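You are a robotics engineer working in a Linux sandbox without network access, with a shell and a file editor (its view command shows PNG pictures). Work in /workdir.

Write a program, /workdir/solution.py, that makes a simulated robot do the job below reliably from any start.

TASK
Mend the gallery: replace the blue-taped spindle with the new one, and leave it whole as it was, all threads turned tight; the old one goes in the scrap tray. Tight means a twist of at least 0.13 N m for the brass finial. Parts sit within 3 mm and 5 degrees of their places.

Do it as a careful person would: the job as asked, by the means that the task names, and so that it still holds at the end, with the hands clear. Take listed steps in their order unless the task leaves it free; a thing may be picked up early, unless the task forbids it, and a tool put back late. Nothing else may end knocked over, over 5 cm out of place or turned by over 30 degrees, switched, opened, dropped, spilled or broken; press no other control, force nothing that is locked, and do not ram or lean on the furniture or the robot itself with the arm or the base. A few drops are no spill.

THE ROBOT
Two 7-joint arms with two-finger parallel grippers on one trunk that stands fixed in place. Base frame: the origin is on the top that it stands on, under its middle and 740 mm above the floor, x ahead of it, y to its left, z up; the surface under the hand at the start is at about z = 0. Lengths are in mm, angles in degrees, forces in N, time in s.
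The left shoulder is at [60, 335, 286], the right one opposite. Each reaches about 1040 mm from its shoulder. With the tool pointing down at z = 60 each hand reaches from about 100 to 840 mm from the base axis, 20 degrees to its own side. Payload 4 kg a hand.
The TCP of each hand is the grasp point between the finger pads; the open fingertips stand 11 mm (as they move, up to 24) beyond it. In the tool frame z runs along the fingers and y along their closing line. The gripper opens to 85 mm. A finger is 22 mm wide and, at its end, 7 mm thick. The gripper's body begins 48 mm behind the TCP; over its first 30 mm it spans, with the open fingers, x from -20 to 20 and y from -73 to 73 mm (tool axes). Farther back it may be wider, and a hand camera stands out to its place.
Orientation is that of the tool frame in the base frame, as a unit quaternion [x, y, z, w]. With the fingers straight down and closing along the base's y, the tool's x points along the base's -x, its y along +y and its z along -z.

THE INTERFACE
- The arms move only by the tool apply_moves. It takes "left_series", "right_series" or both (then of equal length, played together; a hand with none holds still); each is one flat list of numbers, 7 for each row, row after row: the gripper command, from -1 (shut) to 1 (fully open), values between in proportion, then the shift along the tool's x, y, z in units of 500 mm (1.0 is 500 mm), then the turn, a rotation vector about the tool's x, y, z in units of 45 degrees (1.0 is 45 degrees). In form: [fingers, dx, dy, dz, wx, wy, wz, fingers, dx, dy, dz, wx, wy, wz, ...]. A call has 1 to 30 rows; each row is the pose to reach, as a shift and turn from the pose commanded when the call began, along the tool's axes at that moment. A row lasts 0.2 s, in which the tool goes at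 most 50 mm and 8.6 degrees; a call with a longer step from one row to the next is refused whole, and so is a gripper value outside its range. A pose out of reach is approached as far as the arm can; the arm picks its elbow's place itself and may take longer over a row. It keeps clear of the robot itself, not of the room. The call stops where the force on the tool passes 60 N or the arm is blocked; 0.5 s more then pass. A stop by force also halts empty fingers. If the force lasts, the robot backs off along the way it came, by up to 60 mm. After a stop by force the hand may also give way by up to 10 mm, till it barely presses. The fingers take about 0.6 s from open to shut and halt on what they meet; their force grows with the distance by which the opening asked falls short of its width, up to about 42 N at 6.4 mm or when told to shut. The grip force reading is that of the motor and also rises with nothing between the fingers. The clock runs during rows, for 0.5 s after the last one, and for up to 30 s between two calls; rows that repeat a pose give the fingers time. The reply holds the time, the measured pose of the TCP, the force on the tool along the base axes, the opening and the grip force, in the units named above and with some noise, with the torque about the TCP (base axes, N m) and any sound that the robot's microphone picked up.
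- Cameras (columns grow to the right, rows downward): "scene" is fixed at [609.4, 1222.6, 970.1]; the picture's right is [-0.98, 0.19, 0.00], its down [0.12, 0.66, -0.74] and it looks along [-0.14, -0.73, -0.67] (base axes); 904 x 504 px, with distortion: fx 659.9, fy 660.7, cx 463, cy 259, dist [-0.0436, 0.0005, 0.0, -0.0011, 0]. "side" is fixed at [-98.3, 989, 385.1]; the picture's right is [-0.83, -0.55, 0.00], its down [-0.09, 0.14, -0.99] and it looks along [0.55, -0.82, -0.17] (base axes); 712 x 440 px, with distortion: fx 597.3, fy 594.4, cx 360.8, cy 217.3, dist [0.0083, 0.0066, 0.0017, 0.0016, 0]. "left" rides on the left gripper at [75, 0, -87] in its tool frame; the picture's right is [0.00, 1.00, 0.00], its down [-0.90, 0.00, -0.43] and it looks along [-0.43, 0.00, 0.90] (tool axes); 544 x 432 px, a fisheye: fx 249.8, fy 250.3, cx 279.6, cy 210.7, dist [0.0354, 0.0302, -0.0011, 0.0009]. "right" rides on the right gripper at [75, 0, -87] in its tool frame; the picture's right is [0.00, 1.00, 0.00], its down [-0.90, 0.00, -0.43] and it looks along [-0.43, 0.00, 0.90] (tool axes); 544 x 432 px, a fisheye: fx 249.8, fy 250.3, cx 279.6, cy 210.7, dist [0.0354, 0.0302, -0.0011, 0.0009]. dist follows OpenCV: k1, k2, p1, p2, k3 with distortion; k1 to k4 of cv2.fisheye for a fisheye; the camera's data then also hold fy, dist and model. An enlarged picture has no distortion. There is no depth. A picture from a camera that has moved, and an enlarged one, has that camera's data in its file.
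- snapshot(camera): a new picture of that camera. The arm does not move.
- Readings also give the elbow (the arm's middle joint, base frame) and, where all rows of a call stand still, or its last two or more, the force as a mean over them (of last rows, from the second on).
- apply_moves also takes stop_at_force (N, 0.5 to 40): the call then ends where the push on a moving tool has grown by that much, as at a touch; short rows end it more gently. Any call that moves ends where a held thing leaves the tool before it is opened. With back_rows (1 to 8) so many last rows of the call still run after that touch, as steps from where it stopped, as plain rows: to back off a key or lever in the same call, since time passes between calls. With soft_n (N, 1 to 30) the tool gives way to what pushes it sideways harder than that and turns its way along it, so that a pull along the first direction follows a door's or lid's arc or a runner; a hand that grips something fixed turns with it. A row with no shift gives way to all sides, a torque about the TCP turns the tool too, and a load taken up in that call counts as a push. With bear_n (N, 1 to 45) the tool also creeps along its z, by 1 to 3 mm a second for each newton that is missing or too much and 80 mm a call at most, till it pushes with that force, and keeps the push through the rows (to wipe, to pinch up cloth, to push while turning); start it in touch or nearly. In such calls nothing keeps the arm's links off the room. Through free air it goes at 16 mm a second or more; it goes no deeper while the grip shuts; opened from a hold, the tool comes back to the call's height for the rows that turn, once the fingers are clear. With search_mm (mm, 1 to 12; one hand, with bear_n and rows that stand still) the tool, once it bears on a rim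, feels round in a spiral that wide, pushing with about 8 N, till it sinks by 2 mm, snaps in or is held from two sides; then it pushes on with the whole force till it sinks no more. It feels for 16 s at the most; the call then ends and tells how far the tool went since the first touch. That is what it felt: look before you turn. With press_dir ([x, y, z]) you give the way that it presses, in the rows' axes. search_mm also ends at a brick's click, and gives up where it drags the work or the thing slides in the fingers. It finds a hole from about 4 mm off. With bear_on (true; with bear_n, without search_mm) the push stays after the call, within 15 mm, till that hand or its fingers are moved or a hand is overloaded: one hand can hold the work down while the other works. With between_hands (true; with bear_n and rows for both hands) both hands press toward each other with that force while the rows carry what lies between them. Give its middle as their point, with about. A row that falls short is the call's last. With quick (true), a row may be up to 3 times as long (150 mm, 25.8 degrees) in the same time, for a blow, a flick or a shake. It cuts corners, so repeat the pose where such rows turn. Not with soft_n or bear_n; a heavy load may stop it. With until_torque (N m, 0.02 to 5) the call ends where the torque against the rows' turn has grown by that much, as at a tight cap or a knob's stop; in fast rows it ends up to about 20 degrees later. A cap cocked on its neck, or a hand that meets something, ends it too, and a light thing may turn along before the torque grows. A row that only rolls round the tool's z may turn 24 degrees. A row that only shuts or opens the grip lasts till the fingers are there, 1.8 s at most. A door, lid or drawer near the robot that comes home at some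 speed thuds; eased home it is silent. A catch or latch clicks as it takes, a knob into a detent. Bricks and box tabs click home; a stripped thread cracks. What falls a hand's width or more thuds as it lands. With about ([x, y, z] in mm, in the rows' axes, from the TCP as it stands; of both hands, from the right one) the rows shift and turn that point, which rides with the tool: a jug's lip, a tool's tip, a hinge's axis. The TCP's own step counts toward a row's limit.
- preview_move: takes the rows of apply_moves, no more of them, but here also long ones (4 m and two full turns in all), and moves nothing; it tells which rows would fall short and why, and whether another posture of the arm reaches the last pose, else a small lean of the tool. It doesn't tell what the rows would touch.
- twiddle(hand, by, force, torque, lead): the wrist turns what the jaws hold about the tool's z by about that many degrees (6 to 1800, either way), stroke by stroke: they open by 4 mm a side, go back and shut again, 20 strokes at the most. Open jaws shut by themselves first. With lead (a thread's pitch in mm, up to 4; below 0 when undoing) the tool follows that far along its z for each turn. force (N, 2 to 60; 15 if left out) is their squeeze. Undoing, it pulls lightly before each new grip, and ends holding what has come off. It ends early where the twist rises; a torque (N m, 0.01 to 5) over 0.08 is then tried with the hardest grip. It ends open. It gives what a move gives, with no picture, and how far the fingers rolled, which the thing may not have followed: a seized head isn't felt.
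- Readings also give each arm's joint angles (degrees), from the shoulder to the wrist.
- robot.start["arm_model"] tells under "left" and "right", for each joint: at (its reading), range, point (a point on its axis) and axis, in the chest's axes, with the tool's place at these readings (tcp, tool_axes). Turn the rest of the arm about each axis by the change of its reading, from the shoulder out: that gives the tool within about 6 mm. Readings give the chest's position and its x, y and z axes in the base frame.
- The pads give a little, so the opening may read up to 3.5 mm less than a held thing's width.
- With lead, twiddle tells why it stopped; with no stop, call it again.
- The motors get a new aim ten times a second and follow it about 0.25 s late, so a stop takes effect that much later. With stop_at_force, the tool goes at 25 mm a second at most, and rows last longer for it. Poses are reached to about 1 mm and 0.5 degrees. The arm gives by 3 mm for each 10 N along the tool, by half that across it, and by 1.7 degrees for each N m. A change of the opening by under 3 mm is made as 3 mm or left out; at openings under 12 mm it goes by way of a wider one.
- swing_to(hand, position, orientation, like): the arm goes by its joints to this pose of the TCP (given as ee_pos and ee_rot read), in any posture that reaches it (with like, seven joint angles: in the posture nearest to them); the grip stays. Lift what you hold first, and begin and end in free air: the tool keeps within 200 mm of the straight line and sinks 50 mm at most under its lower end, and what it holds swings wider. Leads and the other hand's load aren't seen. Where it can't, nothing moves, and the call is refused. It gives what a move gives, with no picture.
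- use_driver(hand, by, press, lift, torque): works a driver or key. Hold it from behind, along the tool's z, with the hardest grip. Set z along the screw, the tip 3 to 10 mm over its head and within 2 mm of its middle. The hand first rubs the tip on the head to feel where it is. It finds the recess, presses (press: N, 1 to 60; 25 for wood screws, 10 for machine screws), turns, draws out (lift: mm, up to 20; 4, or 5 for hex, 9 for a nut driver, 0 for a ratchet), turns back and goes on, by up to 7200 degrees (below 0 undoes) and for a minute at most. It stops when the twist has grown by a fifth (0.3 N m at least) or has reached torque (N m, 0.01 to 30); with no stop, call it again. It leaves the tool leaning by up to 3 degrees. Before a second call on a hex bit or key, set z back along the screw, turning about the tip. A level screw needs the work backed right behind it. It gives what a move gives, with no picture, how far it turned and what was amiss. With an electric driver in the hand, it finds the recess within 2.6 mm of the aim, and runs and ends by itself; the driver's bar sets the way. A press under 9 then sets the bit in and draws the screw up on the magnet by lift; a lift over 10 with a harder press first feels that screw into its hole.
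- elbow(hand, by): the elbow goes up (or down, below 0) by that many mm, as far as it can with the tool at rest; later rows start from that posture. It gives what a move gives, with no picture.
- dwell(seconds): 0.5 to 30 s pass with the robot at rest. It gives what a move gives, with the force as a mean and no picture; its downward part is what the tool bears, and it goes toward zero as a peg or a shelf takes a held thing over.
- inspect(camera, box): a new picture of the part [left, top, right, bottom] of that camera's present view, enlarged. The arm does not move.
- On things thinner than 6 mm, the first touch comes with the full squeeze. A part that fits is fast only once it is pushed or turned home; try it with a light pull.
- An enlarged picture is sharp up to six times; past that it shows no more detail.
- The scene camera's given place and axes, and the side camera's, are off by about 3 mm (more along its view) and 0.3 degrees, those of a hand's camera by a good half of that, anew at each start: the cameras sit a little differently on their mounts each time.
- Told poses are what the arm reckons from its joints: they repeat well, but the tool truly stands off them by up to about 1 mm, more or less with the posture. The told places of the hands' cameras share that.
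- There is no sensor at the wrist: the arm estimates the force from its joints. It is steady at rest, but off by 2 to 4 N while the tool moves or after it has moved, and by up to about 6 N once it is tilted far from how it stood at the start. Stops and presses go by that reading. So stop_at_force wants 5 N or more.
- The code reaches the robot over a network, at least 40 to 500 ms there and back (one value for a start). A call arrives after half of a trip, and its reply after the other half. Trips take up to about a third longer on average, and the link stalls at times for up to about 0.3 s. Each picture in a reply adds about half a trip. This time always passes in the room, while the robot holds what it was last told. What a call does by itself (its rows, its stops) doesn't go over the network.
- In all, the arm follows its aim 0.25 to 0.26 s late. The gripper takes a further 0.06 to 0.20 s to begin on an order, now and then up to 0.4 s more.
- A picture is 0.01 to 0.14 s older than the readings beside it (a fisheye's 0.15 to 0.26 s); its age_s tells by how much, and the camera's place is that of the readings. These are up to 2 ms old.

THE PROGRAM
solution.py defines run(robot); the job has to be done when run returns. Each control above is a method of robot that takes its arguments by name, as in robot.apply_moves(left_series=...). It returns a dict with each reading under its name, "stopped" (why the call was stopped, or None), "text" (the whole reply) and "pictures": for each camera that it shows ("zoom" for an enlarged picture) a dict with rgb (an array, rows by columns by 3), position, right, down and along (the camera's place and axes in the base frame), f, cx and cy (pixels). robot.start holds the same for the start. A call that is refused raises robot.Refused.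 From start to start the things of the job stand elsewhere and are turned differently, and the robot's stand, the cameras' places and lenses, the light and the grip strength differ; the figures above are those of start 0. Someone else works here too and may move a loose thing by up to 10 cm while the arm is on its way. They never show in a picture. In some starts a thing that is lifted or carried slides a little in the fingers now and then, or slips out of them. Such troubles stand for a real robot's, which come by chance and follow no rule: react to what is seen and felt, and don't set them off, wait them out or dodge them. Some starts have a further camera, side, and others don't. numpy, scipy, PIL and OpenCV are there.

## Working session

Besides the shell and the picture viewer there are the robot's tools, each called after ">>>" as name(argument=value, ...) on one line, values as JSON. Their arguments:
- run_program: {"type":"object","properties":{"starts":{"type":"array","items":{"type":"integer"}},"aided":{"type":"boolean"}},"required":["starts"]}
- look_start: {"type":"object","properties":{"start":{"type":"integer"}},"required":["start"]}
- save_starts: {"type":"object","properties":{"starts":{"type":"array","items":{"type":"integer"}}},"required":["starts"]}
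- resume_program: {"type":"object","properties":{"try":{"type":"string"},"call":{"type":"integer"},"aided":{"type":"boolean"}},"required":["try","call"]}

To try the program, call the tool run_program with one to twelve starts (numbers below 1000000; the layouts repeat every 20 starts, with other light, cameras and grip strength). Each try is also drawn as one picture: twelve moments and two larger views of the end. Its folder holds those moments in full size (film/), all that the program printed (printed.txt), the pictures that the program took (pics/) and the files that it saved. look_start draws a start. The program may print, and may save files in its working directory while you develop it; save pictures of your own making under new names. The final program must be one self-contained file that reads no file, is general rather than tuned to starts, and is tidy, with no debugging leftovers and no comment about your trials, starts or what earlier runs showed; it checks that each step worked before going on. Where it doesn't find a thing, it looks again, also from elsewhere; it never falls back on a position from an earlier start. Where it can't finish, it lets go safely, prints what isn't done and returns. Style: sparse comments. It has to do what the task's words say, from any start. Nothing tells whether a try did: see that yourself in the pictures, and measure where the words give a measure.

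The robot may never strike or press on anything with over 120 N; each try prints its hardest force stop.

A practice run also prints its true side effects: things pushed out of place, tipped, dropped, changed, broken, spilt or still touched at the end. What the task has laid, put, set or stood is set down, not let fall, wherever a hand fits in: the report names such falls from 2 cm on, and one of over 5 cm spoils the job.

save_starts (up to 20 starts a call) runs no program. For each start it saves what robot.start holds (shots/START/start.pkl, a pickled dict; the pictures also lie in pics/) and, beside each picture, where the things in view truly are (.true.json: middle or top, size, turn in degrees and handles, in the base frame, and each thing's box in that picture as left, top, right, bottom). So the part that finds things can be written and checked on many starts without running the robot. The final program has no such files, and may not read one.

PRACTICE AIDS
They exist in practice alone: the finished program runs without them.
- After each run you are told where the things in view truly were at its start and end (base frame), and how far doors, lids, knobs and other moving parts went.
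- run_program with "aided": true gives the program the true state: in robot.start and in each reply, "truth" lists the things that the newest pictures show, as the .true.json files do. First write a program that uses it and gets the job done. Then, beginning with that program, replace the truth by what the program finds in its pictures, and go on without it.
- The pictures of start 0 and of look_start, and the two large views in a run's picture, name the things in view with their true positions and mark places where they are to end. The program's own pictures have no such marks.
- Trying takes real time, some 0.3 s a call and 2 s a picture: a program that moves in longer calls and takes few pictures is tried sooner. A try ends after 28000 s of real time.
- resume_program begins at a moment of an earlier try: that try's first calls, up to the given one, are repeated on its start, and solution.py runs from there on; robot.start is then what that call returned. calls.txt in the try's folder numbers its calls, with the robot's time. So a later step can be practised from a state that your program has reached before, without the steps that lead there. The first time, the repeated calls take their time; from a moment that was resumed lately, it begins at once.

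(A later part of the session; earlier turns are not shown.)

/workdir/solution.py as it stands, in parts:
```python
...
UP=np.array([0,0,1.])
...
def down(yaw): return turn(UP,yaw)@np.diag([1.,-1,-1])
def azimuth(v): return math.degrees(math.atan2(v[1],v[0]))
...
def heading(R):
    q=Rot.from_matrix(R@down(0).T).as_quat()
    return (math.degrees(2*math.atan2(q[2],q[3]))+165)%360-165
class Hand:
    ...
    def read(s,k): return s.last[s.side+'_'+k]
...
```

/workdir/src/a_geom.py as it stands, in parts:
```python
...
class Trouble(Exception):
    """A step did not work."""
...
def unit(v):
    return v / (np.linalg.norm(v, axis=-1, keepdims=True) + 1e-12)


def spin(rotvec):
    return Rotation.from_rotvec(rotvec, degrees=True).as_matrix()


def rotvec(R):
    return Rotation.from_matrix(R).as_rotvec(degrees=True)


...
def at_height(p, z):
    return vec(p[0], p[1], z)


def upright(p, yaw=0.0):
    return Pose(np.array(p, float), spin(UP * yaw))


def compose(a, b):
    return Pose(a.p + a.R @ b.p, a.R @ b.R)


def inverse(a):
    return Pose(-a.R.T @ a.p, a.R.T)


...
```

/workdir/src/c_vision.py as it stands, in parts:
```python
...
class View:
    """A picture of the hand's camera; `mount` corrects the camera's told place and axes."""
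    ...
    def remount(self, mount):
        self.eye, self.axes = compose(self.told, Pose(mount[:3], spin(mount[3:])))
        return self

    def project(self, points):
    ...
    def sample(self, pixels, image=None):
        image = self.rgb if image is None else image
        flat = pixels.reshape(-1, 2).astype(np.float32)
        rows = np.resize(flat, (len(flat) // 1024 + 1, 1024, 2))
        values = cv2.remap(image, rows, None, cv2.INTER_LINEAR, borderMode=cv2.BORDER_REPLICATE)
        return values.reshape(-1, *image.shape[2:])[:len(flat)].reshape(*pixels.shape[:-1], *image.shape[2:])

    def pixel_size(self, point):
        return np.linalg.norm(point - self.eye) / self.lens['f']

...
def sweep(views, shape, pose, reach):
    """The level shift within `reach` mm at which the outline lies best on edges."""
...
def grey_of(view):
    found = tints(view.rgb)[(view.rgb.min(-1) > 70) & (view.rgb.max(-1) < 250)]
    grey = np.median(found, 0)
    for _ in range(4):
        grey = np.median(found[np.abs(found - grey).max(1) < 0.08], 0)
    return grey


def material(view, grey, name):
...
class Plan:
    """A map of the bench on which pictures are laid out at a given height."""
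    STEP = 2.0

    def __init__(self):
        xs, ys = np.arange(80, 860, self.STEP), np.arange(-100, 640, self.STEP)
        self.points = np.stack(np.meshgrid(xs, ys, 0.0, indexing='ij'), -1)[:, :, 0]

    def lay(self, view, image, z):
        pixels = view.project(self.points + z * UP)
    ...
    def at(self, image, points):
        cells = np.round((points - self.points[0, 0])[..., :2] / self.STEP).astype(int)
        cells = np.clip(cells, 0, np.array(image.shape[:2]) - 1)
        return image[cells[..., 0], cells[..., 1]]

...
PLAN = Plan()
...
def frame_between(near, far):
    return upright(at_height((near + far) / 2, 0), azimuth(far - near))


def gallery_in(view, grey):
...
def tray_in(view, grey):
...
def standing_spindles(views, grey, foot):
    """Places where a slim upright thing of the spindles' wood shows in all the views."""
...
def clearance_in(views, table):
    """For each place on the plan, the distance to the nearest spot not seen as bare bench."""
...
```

View /workdir/pics/m.png

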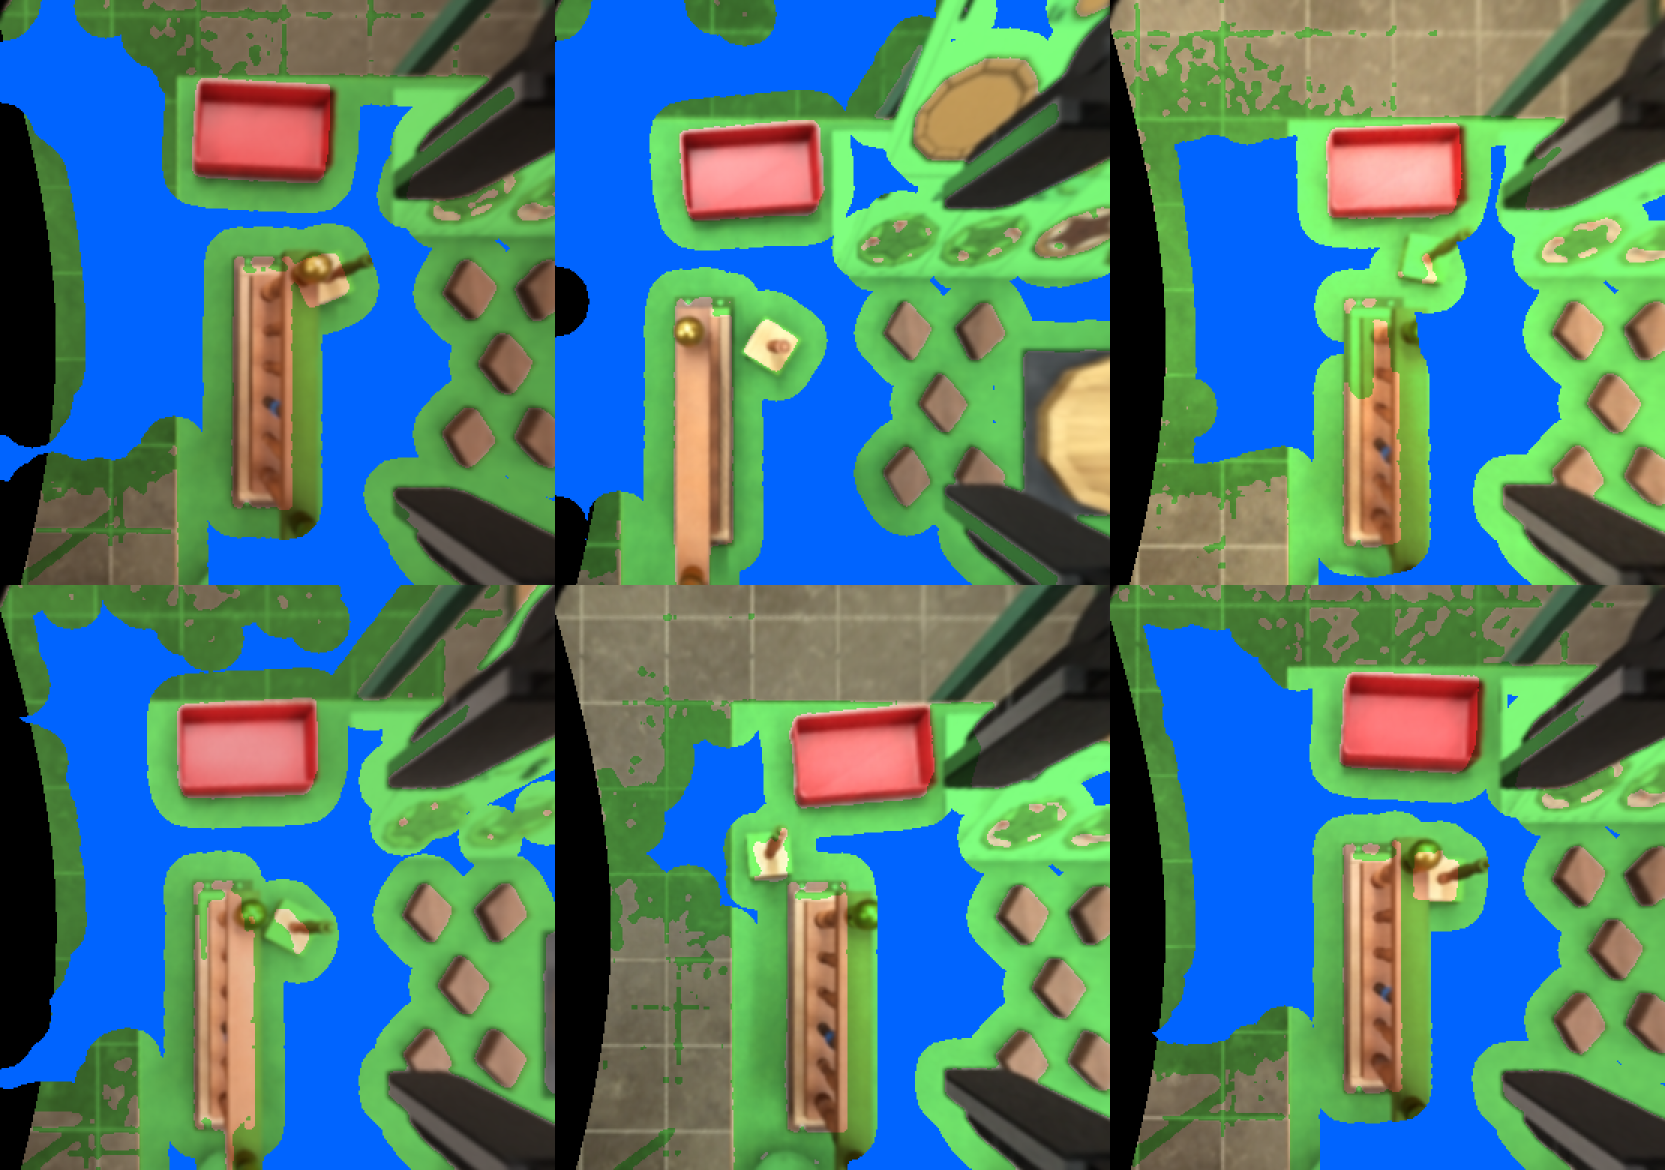

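```bash
cd /workdir; sed -i 's/like = (off < 0.13) \& (view.rgb.mean(-1) > 0.55 \* table.mean())/like = (off < 0.11) \& (view.rgb.mean(-1) > 0.68 * table.mean())/' src/c_vision.py
cat > src/d_arm.py <<'E'

# ---------------------------------------------------------------- arm

class Lost(Trouble):
    """The held part is no longer between the fingers."""


class Arm:
    def __init__(self, robot, side):
        self.robot, self.side, self.reply = robot, side, robot.start
        self.aim, self.gap = self.pose, self.width
        self.load_width = None
        self.shoulder = np.add(robot.start['chest position'], robot.start['arm_model'][side]['point'][1])

    def reading(self, name):
        return np.array(self.reply[f'{self.side}_{name}'], float)

    @property
    def pose(self):
        return Pose(self.reading('ee_pos'), Rotation.from_quat(self.reading('ee_rot')).as_matrix())

    @property
    def width(self):
        return float(self.reading('width'))

    def has_room(self, pose, margin=0.0):
        """Whether the elbow can fold far enough for this pose of the tool."""
        return np.linalg.norm(pose.p - 309.5 * pose.R[:, 2] - self.shoulder) > 244 + margin

    def play(self, steps, **options):
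        """Run (gap, pose) rows. True if a touch that was asked for ended them."""
        for k in range(0, len(steps), 30):
            rows, start = [], self.aim
            for self.gap, self.aim in steps[k:k + 30]:
                shift, turn = compose(inverse(start), self.aim)
                rows += [min(self.gap / 42.5 - 1, 1), *(shift / 500), *(rotvec(turn) / 45)]
            self.reply = self.robot.apply_moves(**{f'{self.side}_series': list(map(float, rows))}, **options)
            stopped = self.reply['stopped']
            if stopped and "row's line" in stopped:
                way = unit(self.aim.p - start.p)
                self.aim = Pose(start.p + way * (way @ (self.pose.p - start.p)), self.aim.R)
            elif stopped:
                self.aim = self.pose
            if self.load_width and (self.width < self.load_width - 4 or 'left the' in (stopped or '')):
                self.load_width = None
                raise Lost('a part slipped out of the fingers')
            if stopped and 'stop_at_force' not in options:
                raise Trouble(stopped)
            if stopped:
                return True
        return False

    def leg(self, a, b, gap, step):
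        yaws = heading(a.R), heading(b.R)
        leans = [rotvec(down(yaw).T @ end.R) for end, yaw in zip((a, b), yaws)]
        swing = abs(yaws[1] - yaws[0]) + np.linalg.norm(leans[1] - leans[0])
        count = max(1, math.ceil(np.linalg.norm(b.p - a.p) / step), math.ceil(swing / 8.4))
        return [(gap, Pose(a.p + (b.p - a.p) * t,
                           down(yaws[0] + (yaws[1] - yaws[0]) * t) @ spin(leans[0] + (leans[1] - leans[0]) * t)))
                for t in np.arange(1, count + 1) / count]

    def go(self, *targets, gap=None, step=40, **options):
        """Move through poses or points."""
        steps, here = [], self.aim
        for target in targets:
            there = target if isinstance(target, Pose) else Pose(target, here.R)
            steps += self.leg(here, there, self.gap if gap is None else gap, step)
            here = there
        return self.play(steps + steps[-1:] * (not options), **options)

    def travel(self, pose, height, gap=None):
        """Go to a pose by way of at least that height."""
        z = max(height, pose.p[2])
        way = [at_height(self.aim.p, z)] if self.aim.p[2] < z - 1 else []
        way.append(Pose(at_height(pose.p, z), pose.R))
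        self.go(*way, *[pose] * bool(z > pose.p[2]), gap=gap)

    def settle(self, pose):
        """Go to a pose and take out what the readings say is left."""
        self.go(pose)
        for _ in range(3):
            off = compose(inverse(pose), self.pose)
            if np.linalg.norm(off.p) < 0.3 and np.linalg.norm(rotvec(off.R)) < 0.3:
                break
            self.aim = self.pose
            self.go(pose)

    def feel(self, shift, force=6):
        """Move slowly until something is touched."""
        return self.go(self.aim.p + shift, step=3, stop_at_force=force)

    def grip(self, gap):
        self.play([(gap, self.aim)])

    def take(self, width, name):
        self.grip(0)
        if not width - 4 < self.width < width + 2:
            raise Trouble(f'the {name} is not between the fingers')
        self.load_width = self.width

    def release(self, gap):
        self.load_width = None
        self.grip(gap)

    def roll_rows(self, start, by, gap):
        count = math.ceil(abs(by) / 23.5)
        return [(gap, Pose(start.p, start.R @ spin(UP * by * k / count))) for k in range(1, count + 1)]

    def stroke(self, start, by, gap, free_gap, shift):
        """Open, roll back to `start`, grip, shift and roll by that many degrees (clockwise from above)."""
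        back = heading(self.aim.R) - heading(start.R)
        rows = [(free_gap, self.aim)] + self.roll_rows(self.aim, back, free_gap)
        moved = Pose(start.p + shift, start.R)
        rows += [(free_gap, start), (gap, start), (gap, moved)] + self.roll_rows(moved, by, gap)
        self.play(rows)

E
cat > src/e_job.py <<'E'

# ---------------------------------------------------------------- the job

Load = namedtuple('Load', 'shape pose give')
OVERHEAD = 240.0
FINIAL_GRIP, FINIAL_GAP = 44.0, 38.0
RAIL_GRIP, RAIL_GAP = vec(12, 0, 23), 46.0
SPINDLE_GRIP, SPINDLE_GAP = 99.0, 28.0


class Job:
    def __init__(self, robot):
        self.robot, self.arm = robot, Arm(robot, 'left')
        self.mount = np.zeros(6)
        self.lens = View(robot.start['pictures']['left'], self.mount)
        self.camera = compose(inverse(self.arm.pose), self.lens.told)
        self.parked = {}
        self.load = None

    # ---- looking

    def look(self):
        return View(self.robot.snapshot(camera='left')['pictures']['left'], self.mount)

    def zoom(self, point, radius):
        self.lens.told = compose(self.arm.pose, self.camera)
        middle = self.lens.remount(self.mount).project(point)
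        half = np.clip(radius / self.lens.pixel_size(point), 45, 200)
        middle = np.clip(middle, half, np.array(self.lens.rgb.shape[1::-1]) - half)
        reply = self.robot.inspect(camera='left', box=[int(v) for v in (*(middle - half), *(middle + half))])
        return View(reply['pictures']['zoom'], self.mount)

    def look_from(self, p, yaw, gap=None):
        self.arm.travel(Pose(p, down(yaw)), OVERHEAD, gap)
        return self.look()

    def measure(self, views, shape, guess, give, reach, least, name):
        pose, share = fit(views, shape, sweep(views, shape, guess, reach), give, prior=guess)
        if share < least:
            raise Trouble(f'the {name} is not where it should be')
        return pose

    def on_gallery(self, x, y=0.0, z=0.0):
        return compose(self.gallery, upright((x, y, z)))

    @property
    def yaw(self):
        return azimuth(self.gallery.R[:, 0])

    def find_gallery(self):
        for x, y, z, yaw in ((380, 350, 350, 90), (400, 280, 380, 0), (380, 420, 400, 90), (380, 220, 400, 90)):
            view = self.look_from(vec(x, y, z), yaw, 85)
            self.grey = grey_of(view)
            self.gallery = gallery_in(view, self.grey)
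            if self.gallery:
                return
        raise Trouble('the gallery was not found')

    def calibrate(self):
        """Find the camera's true mount, and the finials, from views all round."""
        ends = [self.on_gallery(x, z=RAIL_TOP).p for x in (-POST_X, POST_X)]
        wide = [self.look_from(self.on_gallery(20, y, 290).p, self.yaw + yaw)
                for y, yaw in ((-70, -90), (0, 0), (70, 90))]
        sights = [(view, k) for view in wide for k in (0, 1)]
        for yaw in (135, 45, -45, -135):
            self.arm.go(Pose(ends[1] + 80 * UP, down(yaw)))
            sights.append((self.zoom(ends[1] + BALL, 24), 1))

        def misfit(values):
            spots = [vec(*values[6:8], RAIL_TOP), vec(*values[8:], RAIL_TOP)]
            parts = [values[:3] / 3, values[3:6] / 0.4, [(np.linalg.norm(spots[1] - spots[0]) - 2 * POST_X) / 0.3]]
            for view, k, pixel in marks:
                off = view.remount(values[:6]).project(spots[k] + BALL) - pixel
                parts.append(np.arcsinh(off * view.pixel_size(spots[k]) / 0.25))
            return np.concatenate(parts)

        for reach in (8, 2):
            marks = []
            for view, k in sights:
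                guess = sweep([view.remount(self.mount)], FINIAL, upright(ends[k]), reach)
                pose, share = fit([view], FINIAL, guess, (3, 3, 0, 0, 0, 0))
                if share > 0.45:
                    marks.append((view, k, view.project(pose.p + BALL)))
            if len(marks) < 6:
                raise Trouble('the finials could not be measured')
            values = least_squares(misfit, [*self.mount, *ends[0][:2], *ends[1][:2]]).x
            self.mount, ends = values[:6], [vec(*values[6:8], RAIL_TOP), vec(*values[8:], RAIL_TOP)]
        self.gallery = frame_between(*ends)
        self.wide = [view.remount(self.mount) for view in wide]

    def find_taped_slot(self):
        for side in (-1, 1):
            view = self.look_from(self.on_gallery(20, 110 * side, 240).p, self.yaw + 90 * side)
            tape = material(view, self.grey, 'tape')
            blue = [view.sample(view.project(np.array([self.on_gallery(x, z=z).p for z in range(50, 104, 2)])),
                                tape).sum() for x in SLOTS]
            if max(blue) > 2 and max(blue) > 3 * sorted(blue)[-2]:
                self.slot = SLOTS[int(np.argmax(blue))]
                return
        raise Trouble('no blue tape was seen')

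    def beside_gallery(self, points):
        x, y, _ = np.moveaxis((points - self.gallery.p) @ self.gallery.R, -1, 0)
        return np.hypot(np.maximum(np.abs(x) - 150, 0), np.maximum(np.abs(y) - 32, 0))

    def spare_in(self, views):
        for spot in standing_spindles(views, self.grey, BLOCK_FOOT):
            if self.beside_gallery(spot) > 10:
                guess = sweep(views, SPINDLE, upright(at_height(spot, BLOCK_FOOT)), 8)
                pose, share = fit(views, SPINDLE, guess, (4, 4, 0, 0, 0, 0), reach=2)
                if share > 0.4:
                    return pose
        return None

    def find_spare(self):
        for x, y, yaw in ((170, -20, 90), (140, -60, 0), (170, 40, -90), (60, -140, 90), (260, -20, 90)):
            spare = self.spare_in([self.look_from(self.on_gallery(x, y, 320).p, self.yaw + yaw)])
            if spare:
                return spare
        raise Trouble('the new spindle was not found')

    def find_tray(self):
        for x, y, yaw in ((280, -30, 90), (260, 20, 0), (280, -100, 90), (150, 0, 90)):
            tray = tray_in(self.look_from(self.on_gallery(x, y, 330).p, self.yaw + yaw), self.grey)
            if tray:
                return tray
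        raise Trouble('the scrap tray was not found')

    def free_spot(self, wish, footprint, yaw):
        """The place nearest to `wish` where the bench is bare round the footprint and the hand has room."""
        views = []
        for x, y, view_yaw in ((30, -110, -90), (30, -150, 0), (0, -190, 90)):
            views.append(self.look_from(self.on_gallery(x, y, 290).p, self.yaw + view_yaw))
            strip = np.array([self.on_gallery(a, b).p for a in range(-80, 81, 10) for b in range(-200, -79, 10)])
            table = np.median(views[0].sample(views[0].project(strip)), 0)
            room = clearance_in(views, table)
            spots = np.array([self.on_gallery(a, b).p for a in range(-100, 101, 5) for b in range(-220, -94, 5)])
            feet = spots[:, None] + np.outer(footprint, self.gallery.R[:, 0])
            good = PLAN.at(room, feet).min(1) > 34
            spare = self.spare_in(views)
            if spare:
                good &= np.linalg.norm((feet - spare.p)[..., :2], axis=-1).min(1) > 68
                good &= np.linalg.norm((spots - spare.p)[:, :2], axis=-1) > 90
            for other in self.parked.values():
                good &= np.linalg.norm(feet - other.p, axis=-1).min(1) > 58
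            good &= [self.arm.has_room(Pose(spot + 30 * UP, down(yaw)), 12) for spot in spots]
            if good.any():
                return min(spots[good], key=lambda spot: np.linalg.norm(spot - wish))
        raise Trouble('there is no free place on the bench')

    # ---- handling

    def hold(self, shape, pose, give):
        self.load = Load(shape, compose(inverse(self.arm.pose), pose), give)

    def load_pose(self):
        return compose(self.arm.pose, self.load.pose)

    def tool_for(self, goal, R=None):
        """The pose of the tool that puts the held part at `goal`; a turned part may face any way."""
        if self.load.shape is RAIL:
            return compose(goal, inverse(self.load.pose))
        R = self.arm.aim.R if R is None else R
        R = Rotation.align_vectors([goal.R[:, 2]], [R @ self.load.pose.R[:, 2]])[0].as_matrix() @ R
        return Pose(goal.p - R @ self.load.pose.p, R)

    def check_load(self):
        """See how the held part lies in the fingers now."""
        shape, _, give = self.load
        guess = self.load_pose()
        if shape is RAIL:
            views = [self.look(), self.zoom(compose(guess, upright((POST_X - 15, 0, 14))).p, 35)]
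        else:
            views = [self.zoom(guess.p + guess.R[:, 2] * shape.length * 0.55, 30)]
        pose, share = fit(views, shape, sweep(views, shape, guess, 3), give, prior=guess)
        if share < 0.2:
            raise Trouble('the held part is not seen')
        self.hold(shape, pose, give)

    def set_down(self, name, spot, yaw, gap):
        goal = upright(spot, self.yaw)
        self.arm.travel(self.tool_for(upright(spot + 40 * UP, self.yaw), down(yaw)), OVERHEAD)
        self.check_load()
        self.arm.go(self.tool_for(upright(spot + 8 * UP, self.yaw)))
        if not self.arm.feel(-14 * UP) or abs(self.load_pose().p[2]) > 5:
            raise Trouble(f'the {name} did not come down on the bench')
        self.let_go(gap)
        self.parked[name] = goal

    def let_go(self, gap):
        self.load = None
        self.arm.release(gap)
        self.arm.go(self.arm.aim.p - 45 * self.arm.aim.R[:, 2], step=15)

    def reach_in(self, tool, gap, name):
        """Come down the last stretch along the fingers, feeling for anything in the way."""
        self.arm.go(Pose(tool.p - 32 * tool.R[:, 2], tool.R), gap=gap)
        if self.arm.go(tool.p, step=5, stop_at_force=10):
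            raise Trouble(f'something is in the way to the {name}')
        self.arm.settle(tool)

    def seat(self, goal, lead_in, slack):
        """Lower the held part into its place, feeling round it if it stands proud."""
        ring = [r * vec(math.cos(a), math.sin(a), 0) for r, n in ((1.4, 6), (2.8, 10))
                for a in np.arange(n) * 2 * np.pi / n]
        for shift in [0 * UP, 0 * UP] + ring:
            self.arm.settle(self.tool_for(Pose(goal.p + shift + (lead_in + 4) * UP, goal.R)))
            self.arm.feel(-(lead_in + 9) * UP)
            if self.load_pose().p[2] - goal.p[2] < slack:
                return
            self.arm.go(at_height(self.arm.aim.p, self.arm.aim.p[2] + goal.p[2] + lead_in + 4 - self.load_pose().p[2]))
            self.check_load()
        raise Trouble('a part does not go into its place')

    # ---- finials

    def swing_at(self, post):
        """Half the roll that keeps the camera clear of the arm's own column."""
        return 135 if np.linalg.norm((post - self.arm.shoulder)[:2]) > 230 else 105

    def over_ball(self, foot, yaw):
        """The grip on a finial, leaning away from the shoulder where the arm needs it."""
        outward = np.cross(UP, unit(at_height(foot - self.arm.shoulder, 0)))
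        for lean in np.arange(0, 8, 0.25):
            R = spin(outward * lean) @ down(yaw)
            tool = Pose(foot + BALL - (FINIAL_GRIP - BALL[2]) * R[:, 2], R)
            if self.arm.has_room(tool):
                break
        return tool

    def measure_finial(self, guess, yaws, rise=0.0):
        views = []
        for yaw in yaws:
            self.arm.go(Pose(guess + 80 * UP, down(yaw)))
            views.append(self.zoom(guess + BALL, 24))
        return self.measure(views, FINIAL, upright(guess), (3, 3, rise, 0, 0, 0), 5, 0.45, 'finial').p

    def take_finial_off(self, x, name):
        foot = self.on_gallery(x, z=RAIL_TOP).p
        half = self.swing_at(foot)
        self.arm.travel(Pose(foot + 80 * UP, down(half - 45)), 215, FINIAL_GAP)
        foot = self.measure_finial(foot, (half - 45, -half))
        self.reach_in(self.over_ball(foot, -half), FINIAL_GAP, name)
        count = math.ceil((THREAD_TURNS * 360 - 60) / (2 * half))
        turned = 0.0
        for by in [(THREAD_TURNS * 360 - 60) / count] * count + [2 * half]:
            start = self.over_ball(foot + UP * PITCH * turned / 360, -half)
            self.arm.stroke(start, -by, 20 if turned else 0, FINIAL_GAP, 0.3 * UP)
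            turned += by
        self.arm.take(26, name)
        self.hold(FINIAL, upright(foot + UP * PITCH * THREAD_TURNS), (1, 1, 1, 2, 2, 0))
        self.arm.go(self.arm.aim.p + 6 * UP, step=3)
        self.look()

    def park_finial(self, x, name):
        spot = self.free_spot(self.on_gallery(x * 0.3, -100).p, [0], self.yaw - 90)
        self.set_down(name, spot, self.yaw - 90, FINIAL_GAP)

    def put_finial_on(self, x, name):
        yaw = self.yaw - 90
        guess = self.parked.pop(name).p
        self.arm.travel(Pose(guess + 80 * UP, down(yaw)), OVERHEAD, FINIAL_GAP)
        foot = self.measure_finial(guess, [yaw])
        self.reach_in(Pose(foot + FINIAL_GRIP * UP, down(yaw)), FINIAL_GAP, name)
        self.arm.take(26, name)
        self.hold(FINIAL, upright(foot), (1, 1, 1, 2, 2, 0))

        post = self.on_gallery(x, z=POST_TOP)
        half = self.swing_at(post.p)
        self.arm.travel(self.tool_for(upright(post.p + 60 * UP), down(half)), OVERHEAD)
        post = self.measure([self.zoom(post.p + 18 * UP, 16)], STUD_END, post, (1, 1, 0, 0, 0, 0), 2.5, 0.3, 'stud')
        self.check_load()
        foot = at_height(post.p, RAIL_TOP)
        self.seat(upright(foot + UP * PITCH * THREAD_TURNS), 3, 1.6)
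        self.load, self.arm.load_width = None, None
        pushed = Pose(self.arm.aim.p - 1.2 * UP, self.arm.aim.R)
        self.arm.play([(0, pushed)] + self.arm.roll_rows(pushed, 2 * half, 0))
        turned = 2.0 * half
        count = math.ceil((THREAD_TURNS * 360 - 60 - turned) / (2 * half))
        for by in [(THREAD_TURNS * 360 - 60 - turned) / count] * count:
            start = self.over_ball(foot + UP * PITCH * (THREAD_TURNS - turned / 360), half)
            self.arm.stroke(start, by, 20, FINIAL_GAP, -0.7 * UP)
            turned += by
        for by in (40, 40, 40, 40):
            self.arm.stroke(self.over_ball(foot, 20), by, 0, FINIAL_GAP, 0 * UP)
        self.let_go(FINIAL_GAP)
        self.measure_finial(foot, (-90, 90), 3)

    # ---- rail

    def rail_views(self, rail):
        self.arm.travel(Pose(compose(rail, upright(RAIL_GRIP + 85 * UP)).p, down(azimuth(rail.R[:, 0]))), 215, 85)
        return [self.zoom(compose(rail, upright((x, 0, 14))).p, 40) for x in (-POST_X, POST_X)]

    def take_rail(self, guess):
        rail = self.measure(self.rail_views(guess), RAIL, guess, (3, 3, 0, 0, 0, 2), 4, 0.35, 'rail')
        self.reach_in(compose(rail, Pose(RAIL_GRIP, down(0))), RAIL_GAP, 'rail')
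        self.arm.take(30, 'rail')
        self.hold(RAIL, rail, (2, 0.5, 2, 0.5, 2, 0.5))
        if self.arm.go(self.arm.aim.p + 32 * UP, step=5, stop_at_force=15):
            raise Trouble('the rail does not come free')

    def take_rail_off(self):
        spot = self.free_spot(self.on_gallery(0, -165).p, np.arange(-120, 121, 10), self.yaw)
        self.take_rail(self.on_gallery(0, z=POST_TOP))
        self.set_down('rail', spot, self.yaw, RAIL_GAP)

    def measure_posts(self):
        self.arm.travel(Pose(self.on_gallery(RAIL_GRIP[0], z=225).p, down(self.yaw)), 215, 85)
        views = [self.zoom(self.on_gallery(x, z=POST_TOP + 10).p, 24) for x in (-POST_X, POST_X)]
        self.gallery = self.measure(views, POSTS, self.gallery, (2, 2, 0, 0, 0, 1), 3, 0.3, 'gallery')

    def put_rail_on(self):
        self.measure_posts()
        self.take_rail(self.parked.pop('rail'))
        self.arm.travel(self.tool_for(self.on_gallery(0, z=POST_TOP + 45)), 215)
        self.check_load()
        self.seat(self.on_gallery(0, z=POST_TOP), STUD_TOP - POST_TOP, 3)
        self.let_go(RAIL_GAP)

    # ---- spindles

    def scrap_old_spindle(self):
        self.measure_posts()
        old = self.on_gallery(self.slot, z=SPINDLE_FOOT)
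        R = down(self.yaw + 90, 55)
        tool = Pose(old.p + 92 * UP - 14 * R[:, 2], R)
        self.arm.travel(Pose(tool.p - 55 * R[:, 2], R), 215, SPINDLE_GAP)
        old = self.measure([self.zoom(old.p + 60 * UP, 60)], SPINDLE, old, (1, 0.3, 0, 0, 0, 0), 2, 0.3, 'old spindle')
        self.reach_in(Pose(old.p + 92 * UP - 14 * R[:, 2], R), SPINDLE_GAP, 'old spindle')
        self.arm.take(15, 'old spindle')
        self.hold(SPINDLE, old, (1.5, 1.5, 1.5, 3, 3, 0))
        self.arm.go(self.arm.aim.p + 20 * UP, step=5)
        self.arm.go(at_height(self.arm.aim.p, 270))
        tray = self.find_tray()
        yaw = azimuth(tray.R[:, 0]) % 180 - 180
        R = down(yaw, -35)
        way = at_height(R[:, 0], 0)
        spot = tray.p - 26 * unit(way)
        self.arm.travel(Pose(spot + 60 * UP - 14 * R[:, 2], R), 280)
        self.look()
        self.arm.go(spot + 30 * UP - 14 * R[:, 2])
        self.arm.feel(-25 * UP)
        self.let_go(SPINDLE_GAP)
        self.look()

    def put_spare_in(self):
        guess = self.find_spare()
        yaw = self.yaw + 90
        self.arm.travel(Pose(guess.p + 150 * UP, down(yaw)), OVERHEAD, SPINDLE_GAP + 10)
        spare = self.measure([self.zoom(guess.p + 65 * UP, 36)], SPINDLE, guess, (4, 4, 0, 1, 1, 0), 6, 0.4, 'new spindle')
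        self.reach_in(Pose(spare.p + SPINDLE_GRIP * spare.R[:, 2], down(yaw)), SPINDLE_GAP, 'new spindle')
        self.arm.take(15, 'new spindle')
        self.hold(SPINDLE, spare, (1.5, 1.5, 1.5, 2, 2, 0))
        self.arm.go(self.arm.aim.p + 20 * UP, step=5)
        self.arm.travel(self.tool_for(self.on_gallery(self.slot, z=BASE_TOP + 45)), 280)
        socket = self.on_gallery(self.slot, z=BASE_TOP)
        socket = self.measure([self.zoom(socket.p, 16)], SOCKET, socket, (1, 1, 0, 0, 0, 0), 2.5, 0.3, 'socket')
        self.check_load()
        self.seat(upright(socket.p - TENON * UP), TENON, 3.5)
        self.let_go(SPINDLE_GAP)
        self.measure([self.zoom(socket.p + 55 * UP, 36)], SPINDLE, upright(socket.p - TENON * UP), (1, 1, 1, 2, 2, 0), 2, 0.3, 'new spindle')

    def make_room(self):
        other = Arm(self.robot, 'right')
        other.go(at_height(other.aim.p, 400), Pose(vec(340, -300, 400), down(135)))

    def mend(self):
        self.make_room()
        self.find_gallery()
        self.find_taped_slot()
        self.calibrate()
        for x, name in ((POST_X, 'far finial'), (-POST_X, 'near finial')):
            self.take_finial_off(x, name)
            self.park_finial(x, name)
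        self.take_rail_off()
        self.scrap_old_spindle()
        self.put_spare_in()
        self.put_rail_on()
        for x, name in ((POST_X, 'far finial'), (-POST_X, 'near finial')):
            self.put_finial_on(x, name)
        self.look_from(self.on_gallery(60, 0, 330).p, 90, 85)


def run(robot):
    Job(robot).mend()
E
cat > src/z_debug.py <<'E'

# ======== debugging wrapper (not part of the final program)
import pickle, traceback, inspect as _ins
_LOG=open('dbg.txt','w'); _FITS=[]; _T=[0]; _N=[0]
def _say(*a): print(*a,file=_LOG,flush=True)
def _who():
    return '/'.join(f.function for f in _ins.stack()[2:8][::-1] if f.function not in('mend','run','_run','<module>','measure','go','play','_play','_fit','travel','attempt','<lambda>') and f.filename==_who.__code__.co_filename)
_fit0=fit
def _fit(views,shape,pose,give,reach=1.5,prior=None):
    r=_fit0(views,shape,pose,give,reach,prior); w=_who(); pr=prior or pose
    name=[k for k,v in globals().items() if v is shape][0]
    _say('  FIT',len(_FITS),w,name,r[0].p.round(2),'d',(r[0].p-pr.p).round(2),'rot',rotvec(r[0].R@pr.R.T).round(2),'share %.2f'%r[1])
    _FITS.append(dict(who=w,shape=name,pics=[v.lens['_n'] for v in views],eyes=[(v.eye,v.axes) for v in views],pose=tuple(r[0]),guess=tuple(pose),prior=tuple(pr),give=give,share=r[1]))
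    return r
fit=_fit
_play0=Arm.play
def _play(self,steps,**o):
    try: return _play0(self,steps,**o)
    finally:
        P=self.pose; r=self.reply
        _say('#%d'%_N[0],r.get('t'),_who(),P.p,'e',(P.p-self.aim.p).round(1),'yaw %.0f'%heading(P.R),np.degrees(P.R[:2,2]).round(1),'F',r[self.side+'_force'],'Mz',r[self.side+'_moment'][2],'w',self.width,r[self.side+'_grasp_force'],'j4',r[self.side+'_joint angles'][3],(r['stopped'] or '')[:150],*[l for l in r['text'].split('\n') if 'sound' in l or 'short' in l])
Arm.play=_play
class _Spy:
    def __init__(s,r): s._r=r; s.start=r.start; s.Refused=r.Refused; s.pics=[]
    def __getattr__(s,k):
        f=getattr(s._r,k)
        def g(**kw):
            r=f(**kw); _N[0]+=1
            for p in (r.get('pictures') or {}).values():
                p['_n']=len(s.pics); s.pics.append(dict(p,rgb=cv2.imencode('.png',p['rgb'])[1],who=_who(),call=_N[0]))
                _say('#%d'%_N[0],'PIC',p['_n'],k,_who(),*[(t['name'][:9],t.get('centre'),t['yaw'],t.get('tilt')) for t in r.get('truth') or [] if any(n in t['name'] for n in('finial','spindle','rail','base'))])
            if k=='twiddle': _say('#%d'%_N[0],'TWIDDLE',kw,[l for l in r['text'].split('\n') if not l.startswith(('right_','chest','left_e','left_j'))])
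            return r
        return g
_run=run
def run(robot):
    spy=_Spy(robot)
    try: _run(spy)
    except Exception: _say(traceback.format_exc()); print(traceback.format_exc()[-500:])
    finally: pickle.dump(dict(pics=spy.pics,fits=_FITS),open('dbg.pkl','wb'))
E
cat > mk.sh <<'E'
cd /workdir; cat src/[a-e]_*.py > clean.py; cat clean.py src/z_debug.py > solution.py; python3 -c "import ast;ast.parse(open('solution.py').read())"; wc -l clean.py
E
sh mk.sh; python3 -m pyflakes clean.py 2>&1 | head
```

```text
902 clean.py
python3.13: No module named pyflakes
```

>>> run_program(starts=[1,9,12], aided=true)

```text
start 1: the program ran to its end; ended at 504 s after 309 calls; force stops 0; side effects: gallery rail is still touched; picture: runs/016_start1/film.png
truly, at the start (base frame, mm): spindle middle [416.0, 290.0, 76.0], turned -180.0 degrees; spindle middle [372.0, 290.0, 76.0], turned -180.0 degrees; spindle middle [483.0, 214.0, 67.0], turned -159.0 degrees; spindle middle [284.0, 290.0, 76.0], turned -180.0 degrees; top rail middle [350.0, 290.0, 128.0], turned 180.0 degrees; brass finial middle [462.0, 290.0, 155.0], turned -180.0 degrees; brass finial middle [238.0, 290.0, 155.0], turned -180.0 degrees; blue-taped spindle middle [328.0, 290.0, 76.0], turned -180.0 degrees; scrap tray top [666.0, 295.0, 4.0], turned 177.0 degrees; broad diamond middle [375.0, -22.0, 10.0], turned -86.0 degrees; broad diamond middle [280.0, 25.0, 10.0], turned -96.0 degrees; broad diamond middle [470.0, 25.0, 10.0], turned -83.0 degrees; broad diamond middle [280.0, -70.0, 10.0], turned -82.0 degrees; broad diamond middle [470.0, -70.0, 10.0], turned -99.0 degrees; spindle block middle [483.0, 214.0, 11.0], turned -159.0 degrees; gallery base middle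 [350.0, 290.0, 77.0], turned -180.0 degrees
truly, at the end (base frame, mm): spindle middle [419.0, 289.0, 78.0], turned -180.0 degrees; spindle middle [374.0, 289.0, 79.0], turned -180.0 degrees; spindle middle [331.0, 289.0, 81.0], turned -160.0 degrees; spindle middle [287.0, 289.0, 82.0], turned -180.0 degrees; top rail middle [356.0, 289.0, 153.0], turned 179.0 degrees; brass finial middle [385.0, 191.0, 20.0], turned 162.0 degrees; brass finial middle [315.0, 191.0, 20.0], turned 135.0 degrees; blue-taped spindle middle [665.0, 280.0, 12.0], turned -3.0 degrees; scrap tray top [668.0, 295.0, 4.0], turned 177.0 degrees; gallery base middle [353.0, 289.0, 81.0], turned 180.0 degrees; spindle block middle [483.0, 214.0, 11.0], turned -159.0 degrees; broad diamond middle [280.0, 25.0, 10.0], turned -96.0 degrees; broad diamond middle [470.0, 25.0, 10.0], turned -83.0 degrees; scrap tray middle [668.0, 295.0, 18.0], turned 177.0 degrees; broad diamond middle [375.0, -22.0, 10.0], turned -86.0 degrees; ten-sided frame middle [335.0, -250.0, 12.0], turned -90.0 degrees
e "solution.py", line 902, in run
    Job(robot).mend()
    ~~~~~~~~~~~~~~~^^
  File "solution.py", line 895, in mend
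    self.put_rail_on()
    ~~~~~~~~~~~~~~~~^^
  File "solution.py", line 834, in put_rail_on
    self.seat(self.on_gallery(0, z=POST_TOP), STUD_TOP - POST_TOP, 3)
    ~~~~~~~~~^^^^^^^^^^^^^^^^^^^^^^^^^^^^^^^^^^^^^^^^^^^^^^^^^^^^^^^^
  File "solution.py", line 729, in seat
    raise Trouble('a part does not go into its place')
<run_path>.Trouble: a part does not go into its place

start 9: the program ran to its end; ended at 299 s after 90 calls; force stops 0; side effects: none; picture: runs/016_start9/film.png
truly, at the start (base frame, mm): spindle middle [366.0, 340.0, 76.0], turned -180.0 degrees; spindle middle [322.0, 340.0, 76.0], turned -180.0 degrees; spindle middle [401.0, 253.0, 67.0], turned 152.0 degrees; spindle middle [234.0, 340.0, 76.0], turned -180.0 degrees; top rail middle [300.0, 340.0, 128.0], turned 180.0 degrees; brass finial middle [412.0, 340.0, 155.0], turned -180.0 degrees; brass finial middle [188.0, 340.0, 155.0], turned -180.0 degrees; blue-taped spindle middle [278.0, 340.0, 76.0], turned -180.0 degrees; scrap tray top [626.0, 312.0, 4.0], turned -178.0 degrees; broad diamond middle [325.0, 28.0, 10.0], turned -86.0 degrees; broad diamond middle [420.0, -20.0, 10.0], turned -99.0 degrees; parquetry leaflet middle [589.0, -40.0, 133.0], turned -90.0 degrees; broad diamond middle [420.0, 75.0, 10.0], turned -83.0 degrees; broad diamond middle [230.0, -20.0, 10.0], turned -82.0 degrees; broad diamond middle [230.0, 75.0, 10.0], turned -96.0 degrees; spindle block middle [401.0, 253.0, 11.0], turned 152.0 degrees
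truly, at the end (base frame, mm): spindle middle [367.0, 341.0, 76.0], turned -180.0 degrees; spindle middle [323.0, 340.0, 76.0], turned -180.0 degrees; spindle middle [401.0, 253.0, 67.0], turned 152.0 degrees; spindle middle [235.0, 340.0, 76.0], turned -180.0 degrees; top rail middle [302.0, 340.0, 128.0], turned -180.0 degrees; brass finial middle [310.0, 241.0, 20.0], turned 164.0 degrees; brass finial middle [271.0, 195.0, 20.0], turned 134.0 degrees; blue-taped spindle middle [279.0, 340.0, 76.0], turned -180.0 degrees; scrap tray top [626.0, 312.0, 4.0], turned -178.0 degrees; broad diamond middle [230.0, 75.0, 10.0], turned -96.0 degrees; broad diamond middle [325.0, 28.0, 10.0], turned -86.0 degrees; broad diamond middle [420.0, 75.0, 10.0], turned -83.0 degrees; spindle block middle [401.0, 253.0, 11.0], turned 152.0 degrees; gallery base middle [301.0, 340.0, 77.0], turned -180.0 degrees; broad diamond middle [230.0, -20.0, 10.0], turned -82.0 degrees; broad diamond middle [420.0, -20.0, 10.0], turned -99.0 degrees
 _run(spy)
         ~~~~^^^^^
  File "solution.py", line 902, in run
    Job(robot).mend()
    ~~~~~~~~~~~~~~~^^
  File "solution.py", line 892, in mend
    self.take_rail_off()
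    ~~~~~~~~~~~~~~~~~~^^
  File "solution.py", line 820, in take_rail_off
    spot = self.free_spot(self.on_gallery(0, -165).p, np.arange(-120, 121, 10), self.yaw)
  File "solution.py", line 665, in free_spot
    raise Trouble('there is no free place on the bench')
<run_path>.Trouble: there is no free place on the bench

start 12: the program ran to its end; ended at 738 s after 267 calls; force stops 0; side effects: none; picture: runs/016_start12/film.png
truly, at the start (base frame, mm): spindle middle [416.0, 290.0, 76.0], turned -180.0 degrees; spindle middle [372.0, 290.0, 76.0], turned -180.0 degrees; spindle middle [550.0, 336.0, 67.0], turned -176.0 degrees; spindle middle [284.0, 290.0, 76.0], turned -180.0 degrees; top rail middle [350.0, 290.0, 128.0], turned 180.0 degrees; brass finial middle [462.0, 290.0, 155.0], turned -180.0 degrees; brass finial middle [238.0, 290.0, 155.0], turned -180.0 degrees; blue-taped spindle middle [328.0, 290.0, 76.0], turned -180.0 degrees; scrap tray top [658.0, 245.0, 4.0], turned -177.0 degrees; broad diamond middle [375.0, -22.0, 10.0], turned -86.0 degrees; broad diamond middle [280.0, 25.0, 10.0], turned -96.0 degrees; broad diamond middle [470.0, 25.0, 10.0], turned -83.0 degrees; broad diamond middle [280.0, -70.0, 10.0], turned -82.0 degrees; broad diamond middle [470.0, -70.0, 10.0], turned -99.0 degrees; gallery base middle [350.0, 290.0, 77.0], turned -180.0 degrees; parquetry leaflet middle [639.0, -90.0, 133.0], turned -90.0 degrees
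truly, at the end (base frame, mm): spindle middle [416.0, 289.0, 76.0], turned 179.0 degrees; spindle middle [372.0, 290.0, 76.0], turned 179.0 degrees; spindle middle [328.0, 290.0, 76.0], turned -176.0 degrees; spindle middle [284.0, 291.0, 76.0], turned 180.0 degrees; top rail middle [351.0, 290.0, 128.0], turned 180.0 degrees; brass finial middle [462.0, 289.0, 155.0], turned -2.0 degrees; brass finial middle [238.0, 291.0, 155.0], turned -55.0 degrees; blue-taped spindle middle [656.0, 233.0, 12.0], turned 2.0 degrees; scrap tray top [659.0, 245.0, 4.0], turned -178.0 degrees; gallery base middle [350.0, 290.0, 77.0], turned 180.0 degrees; spindle block middle [550.0, 336.0, 11.0], turned -176.0 degrees; ten-sided frame middle [335.0, -250.0, 12.0], turned -90.0 degrees; scrap tray middle [659.0, 245.0, 18.0], turned -178.0 degrees; broad diamond middle [470.0, 25.0, 10.0], turned -83.0 degrees; slim diamond middle [375.0, -478.0, 10.0], turned -86.0 degrees; slim diamond middle [470.0, -430.0, 10.0], turned -99.0 degrees
```

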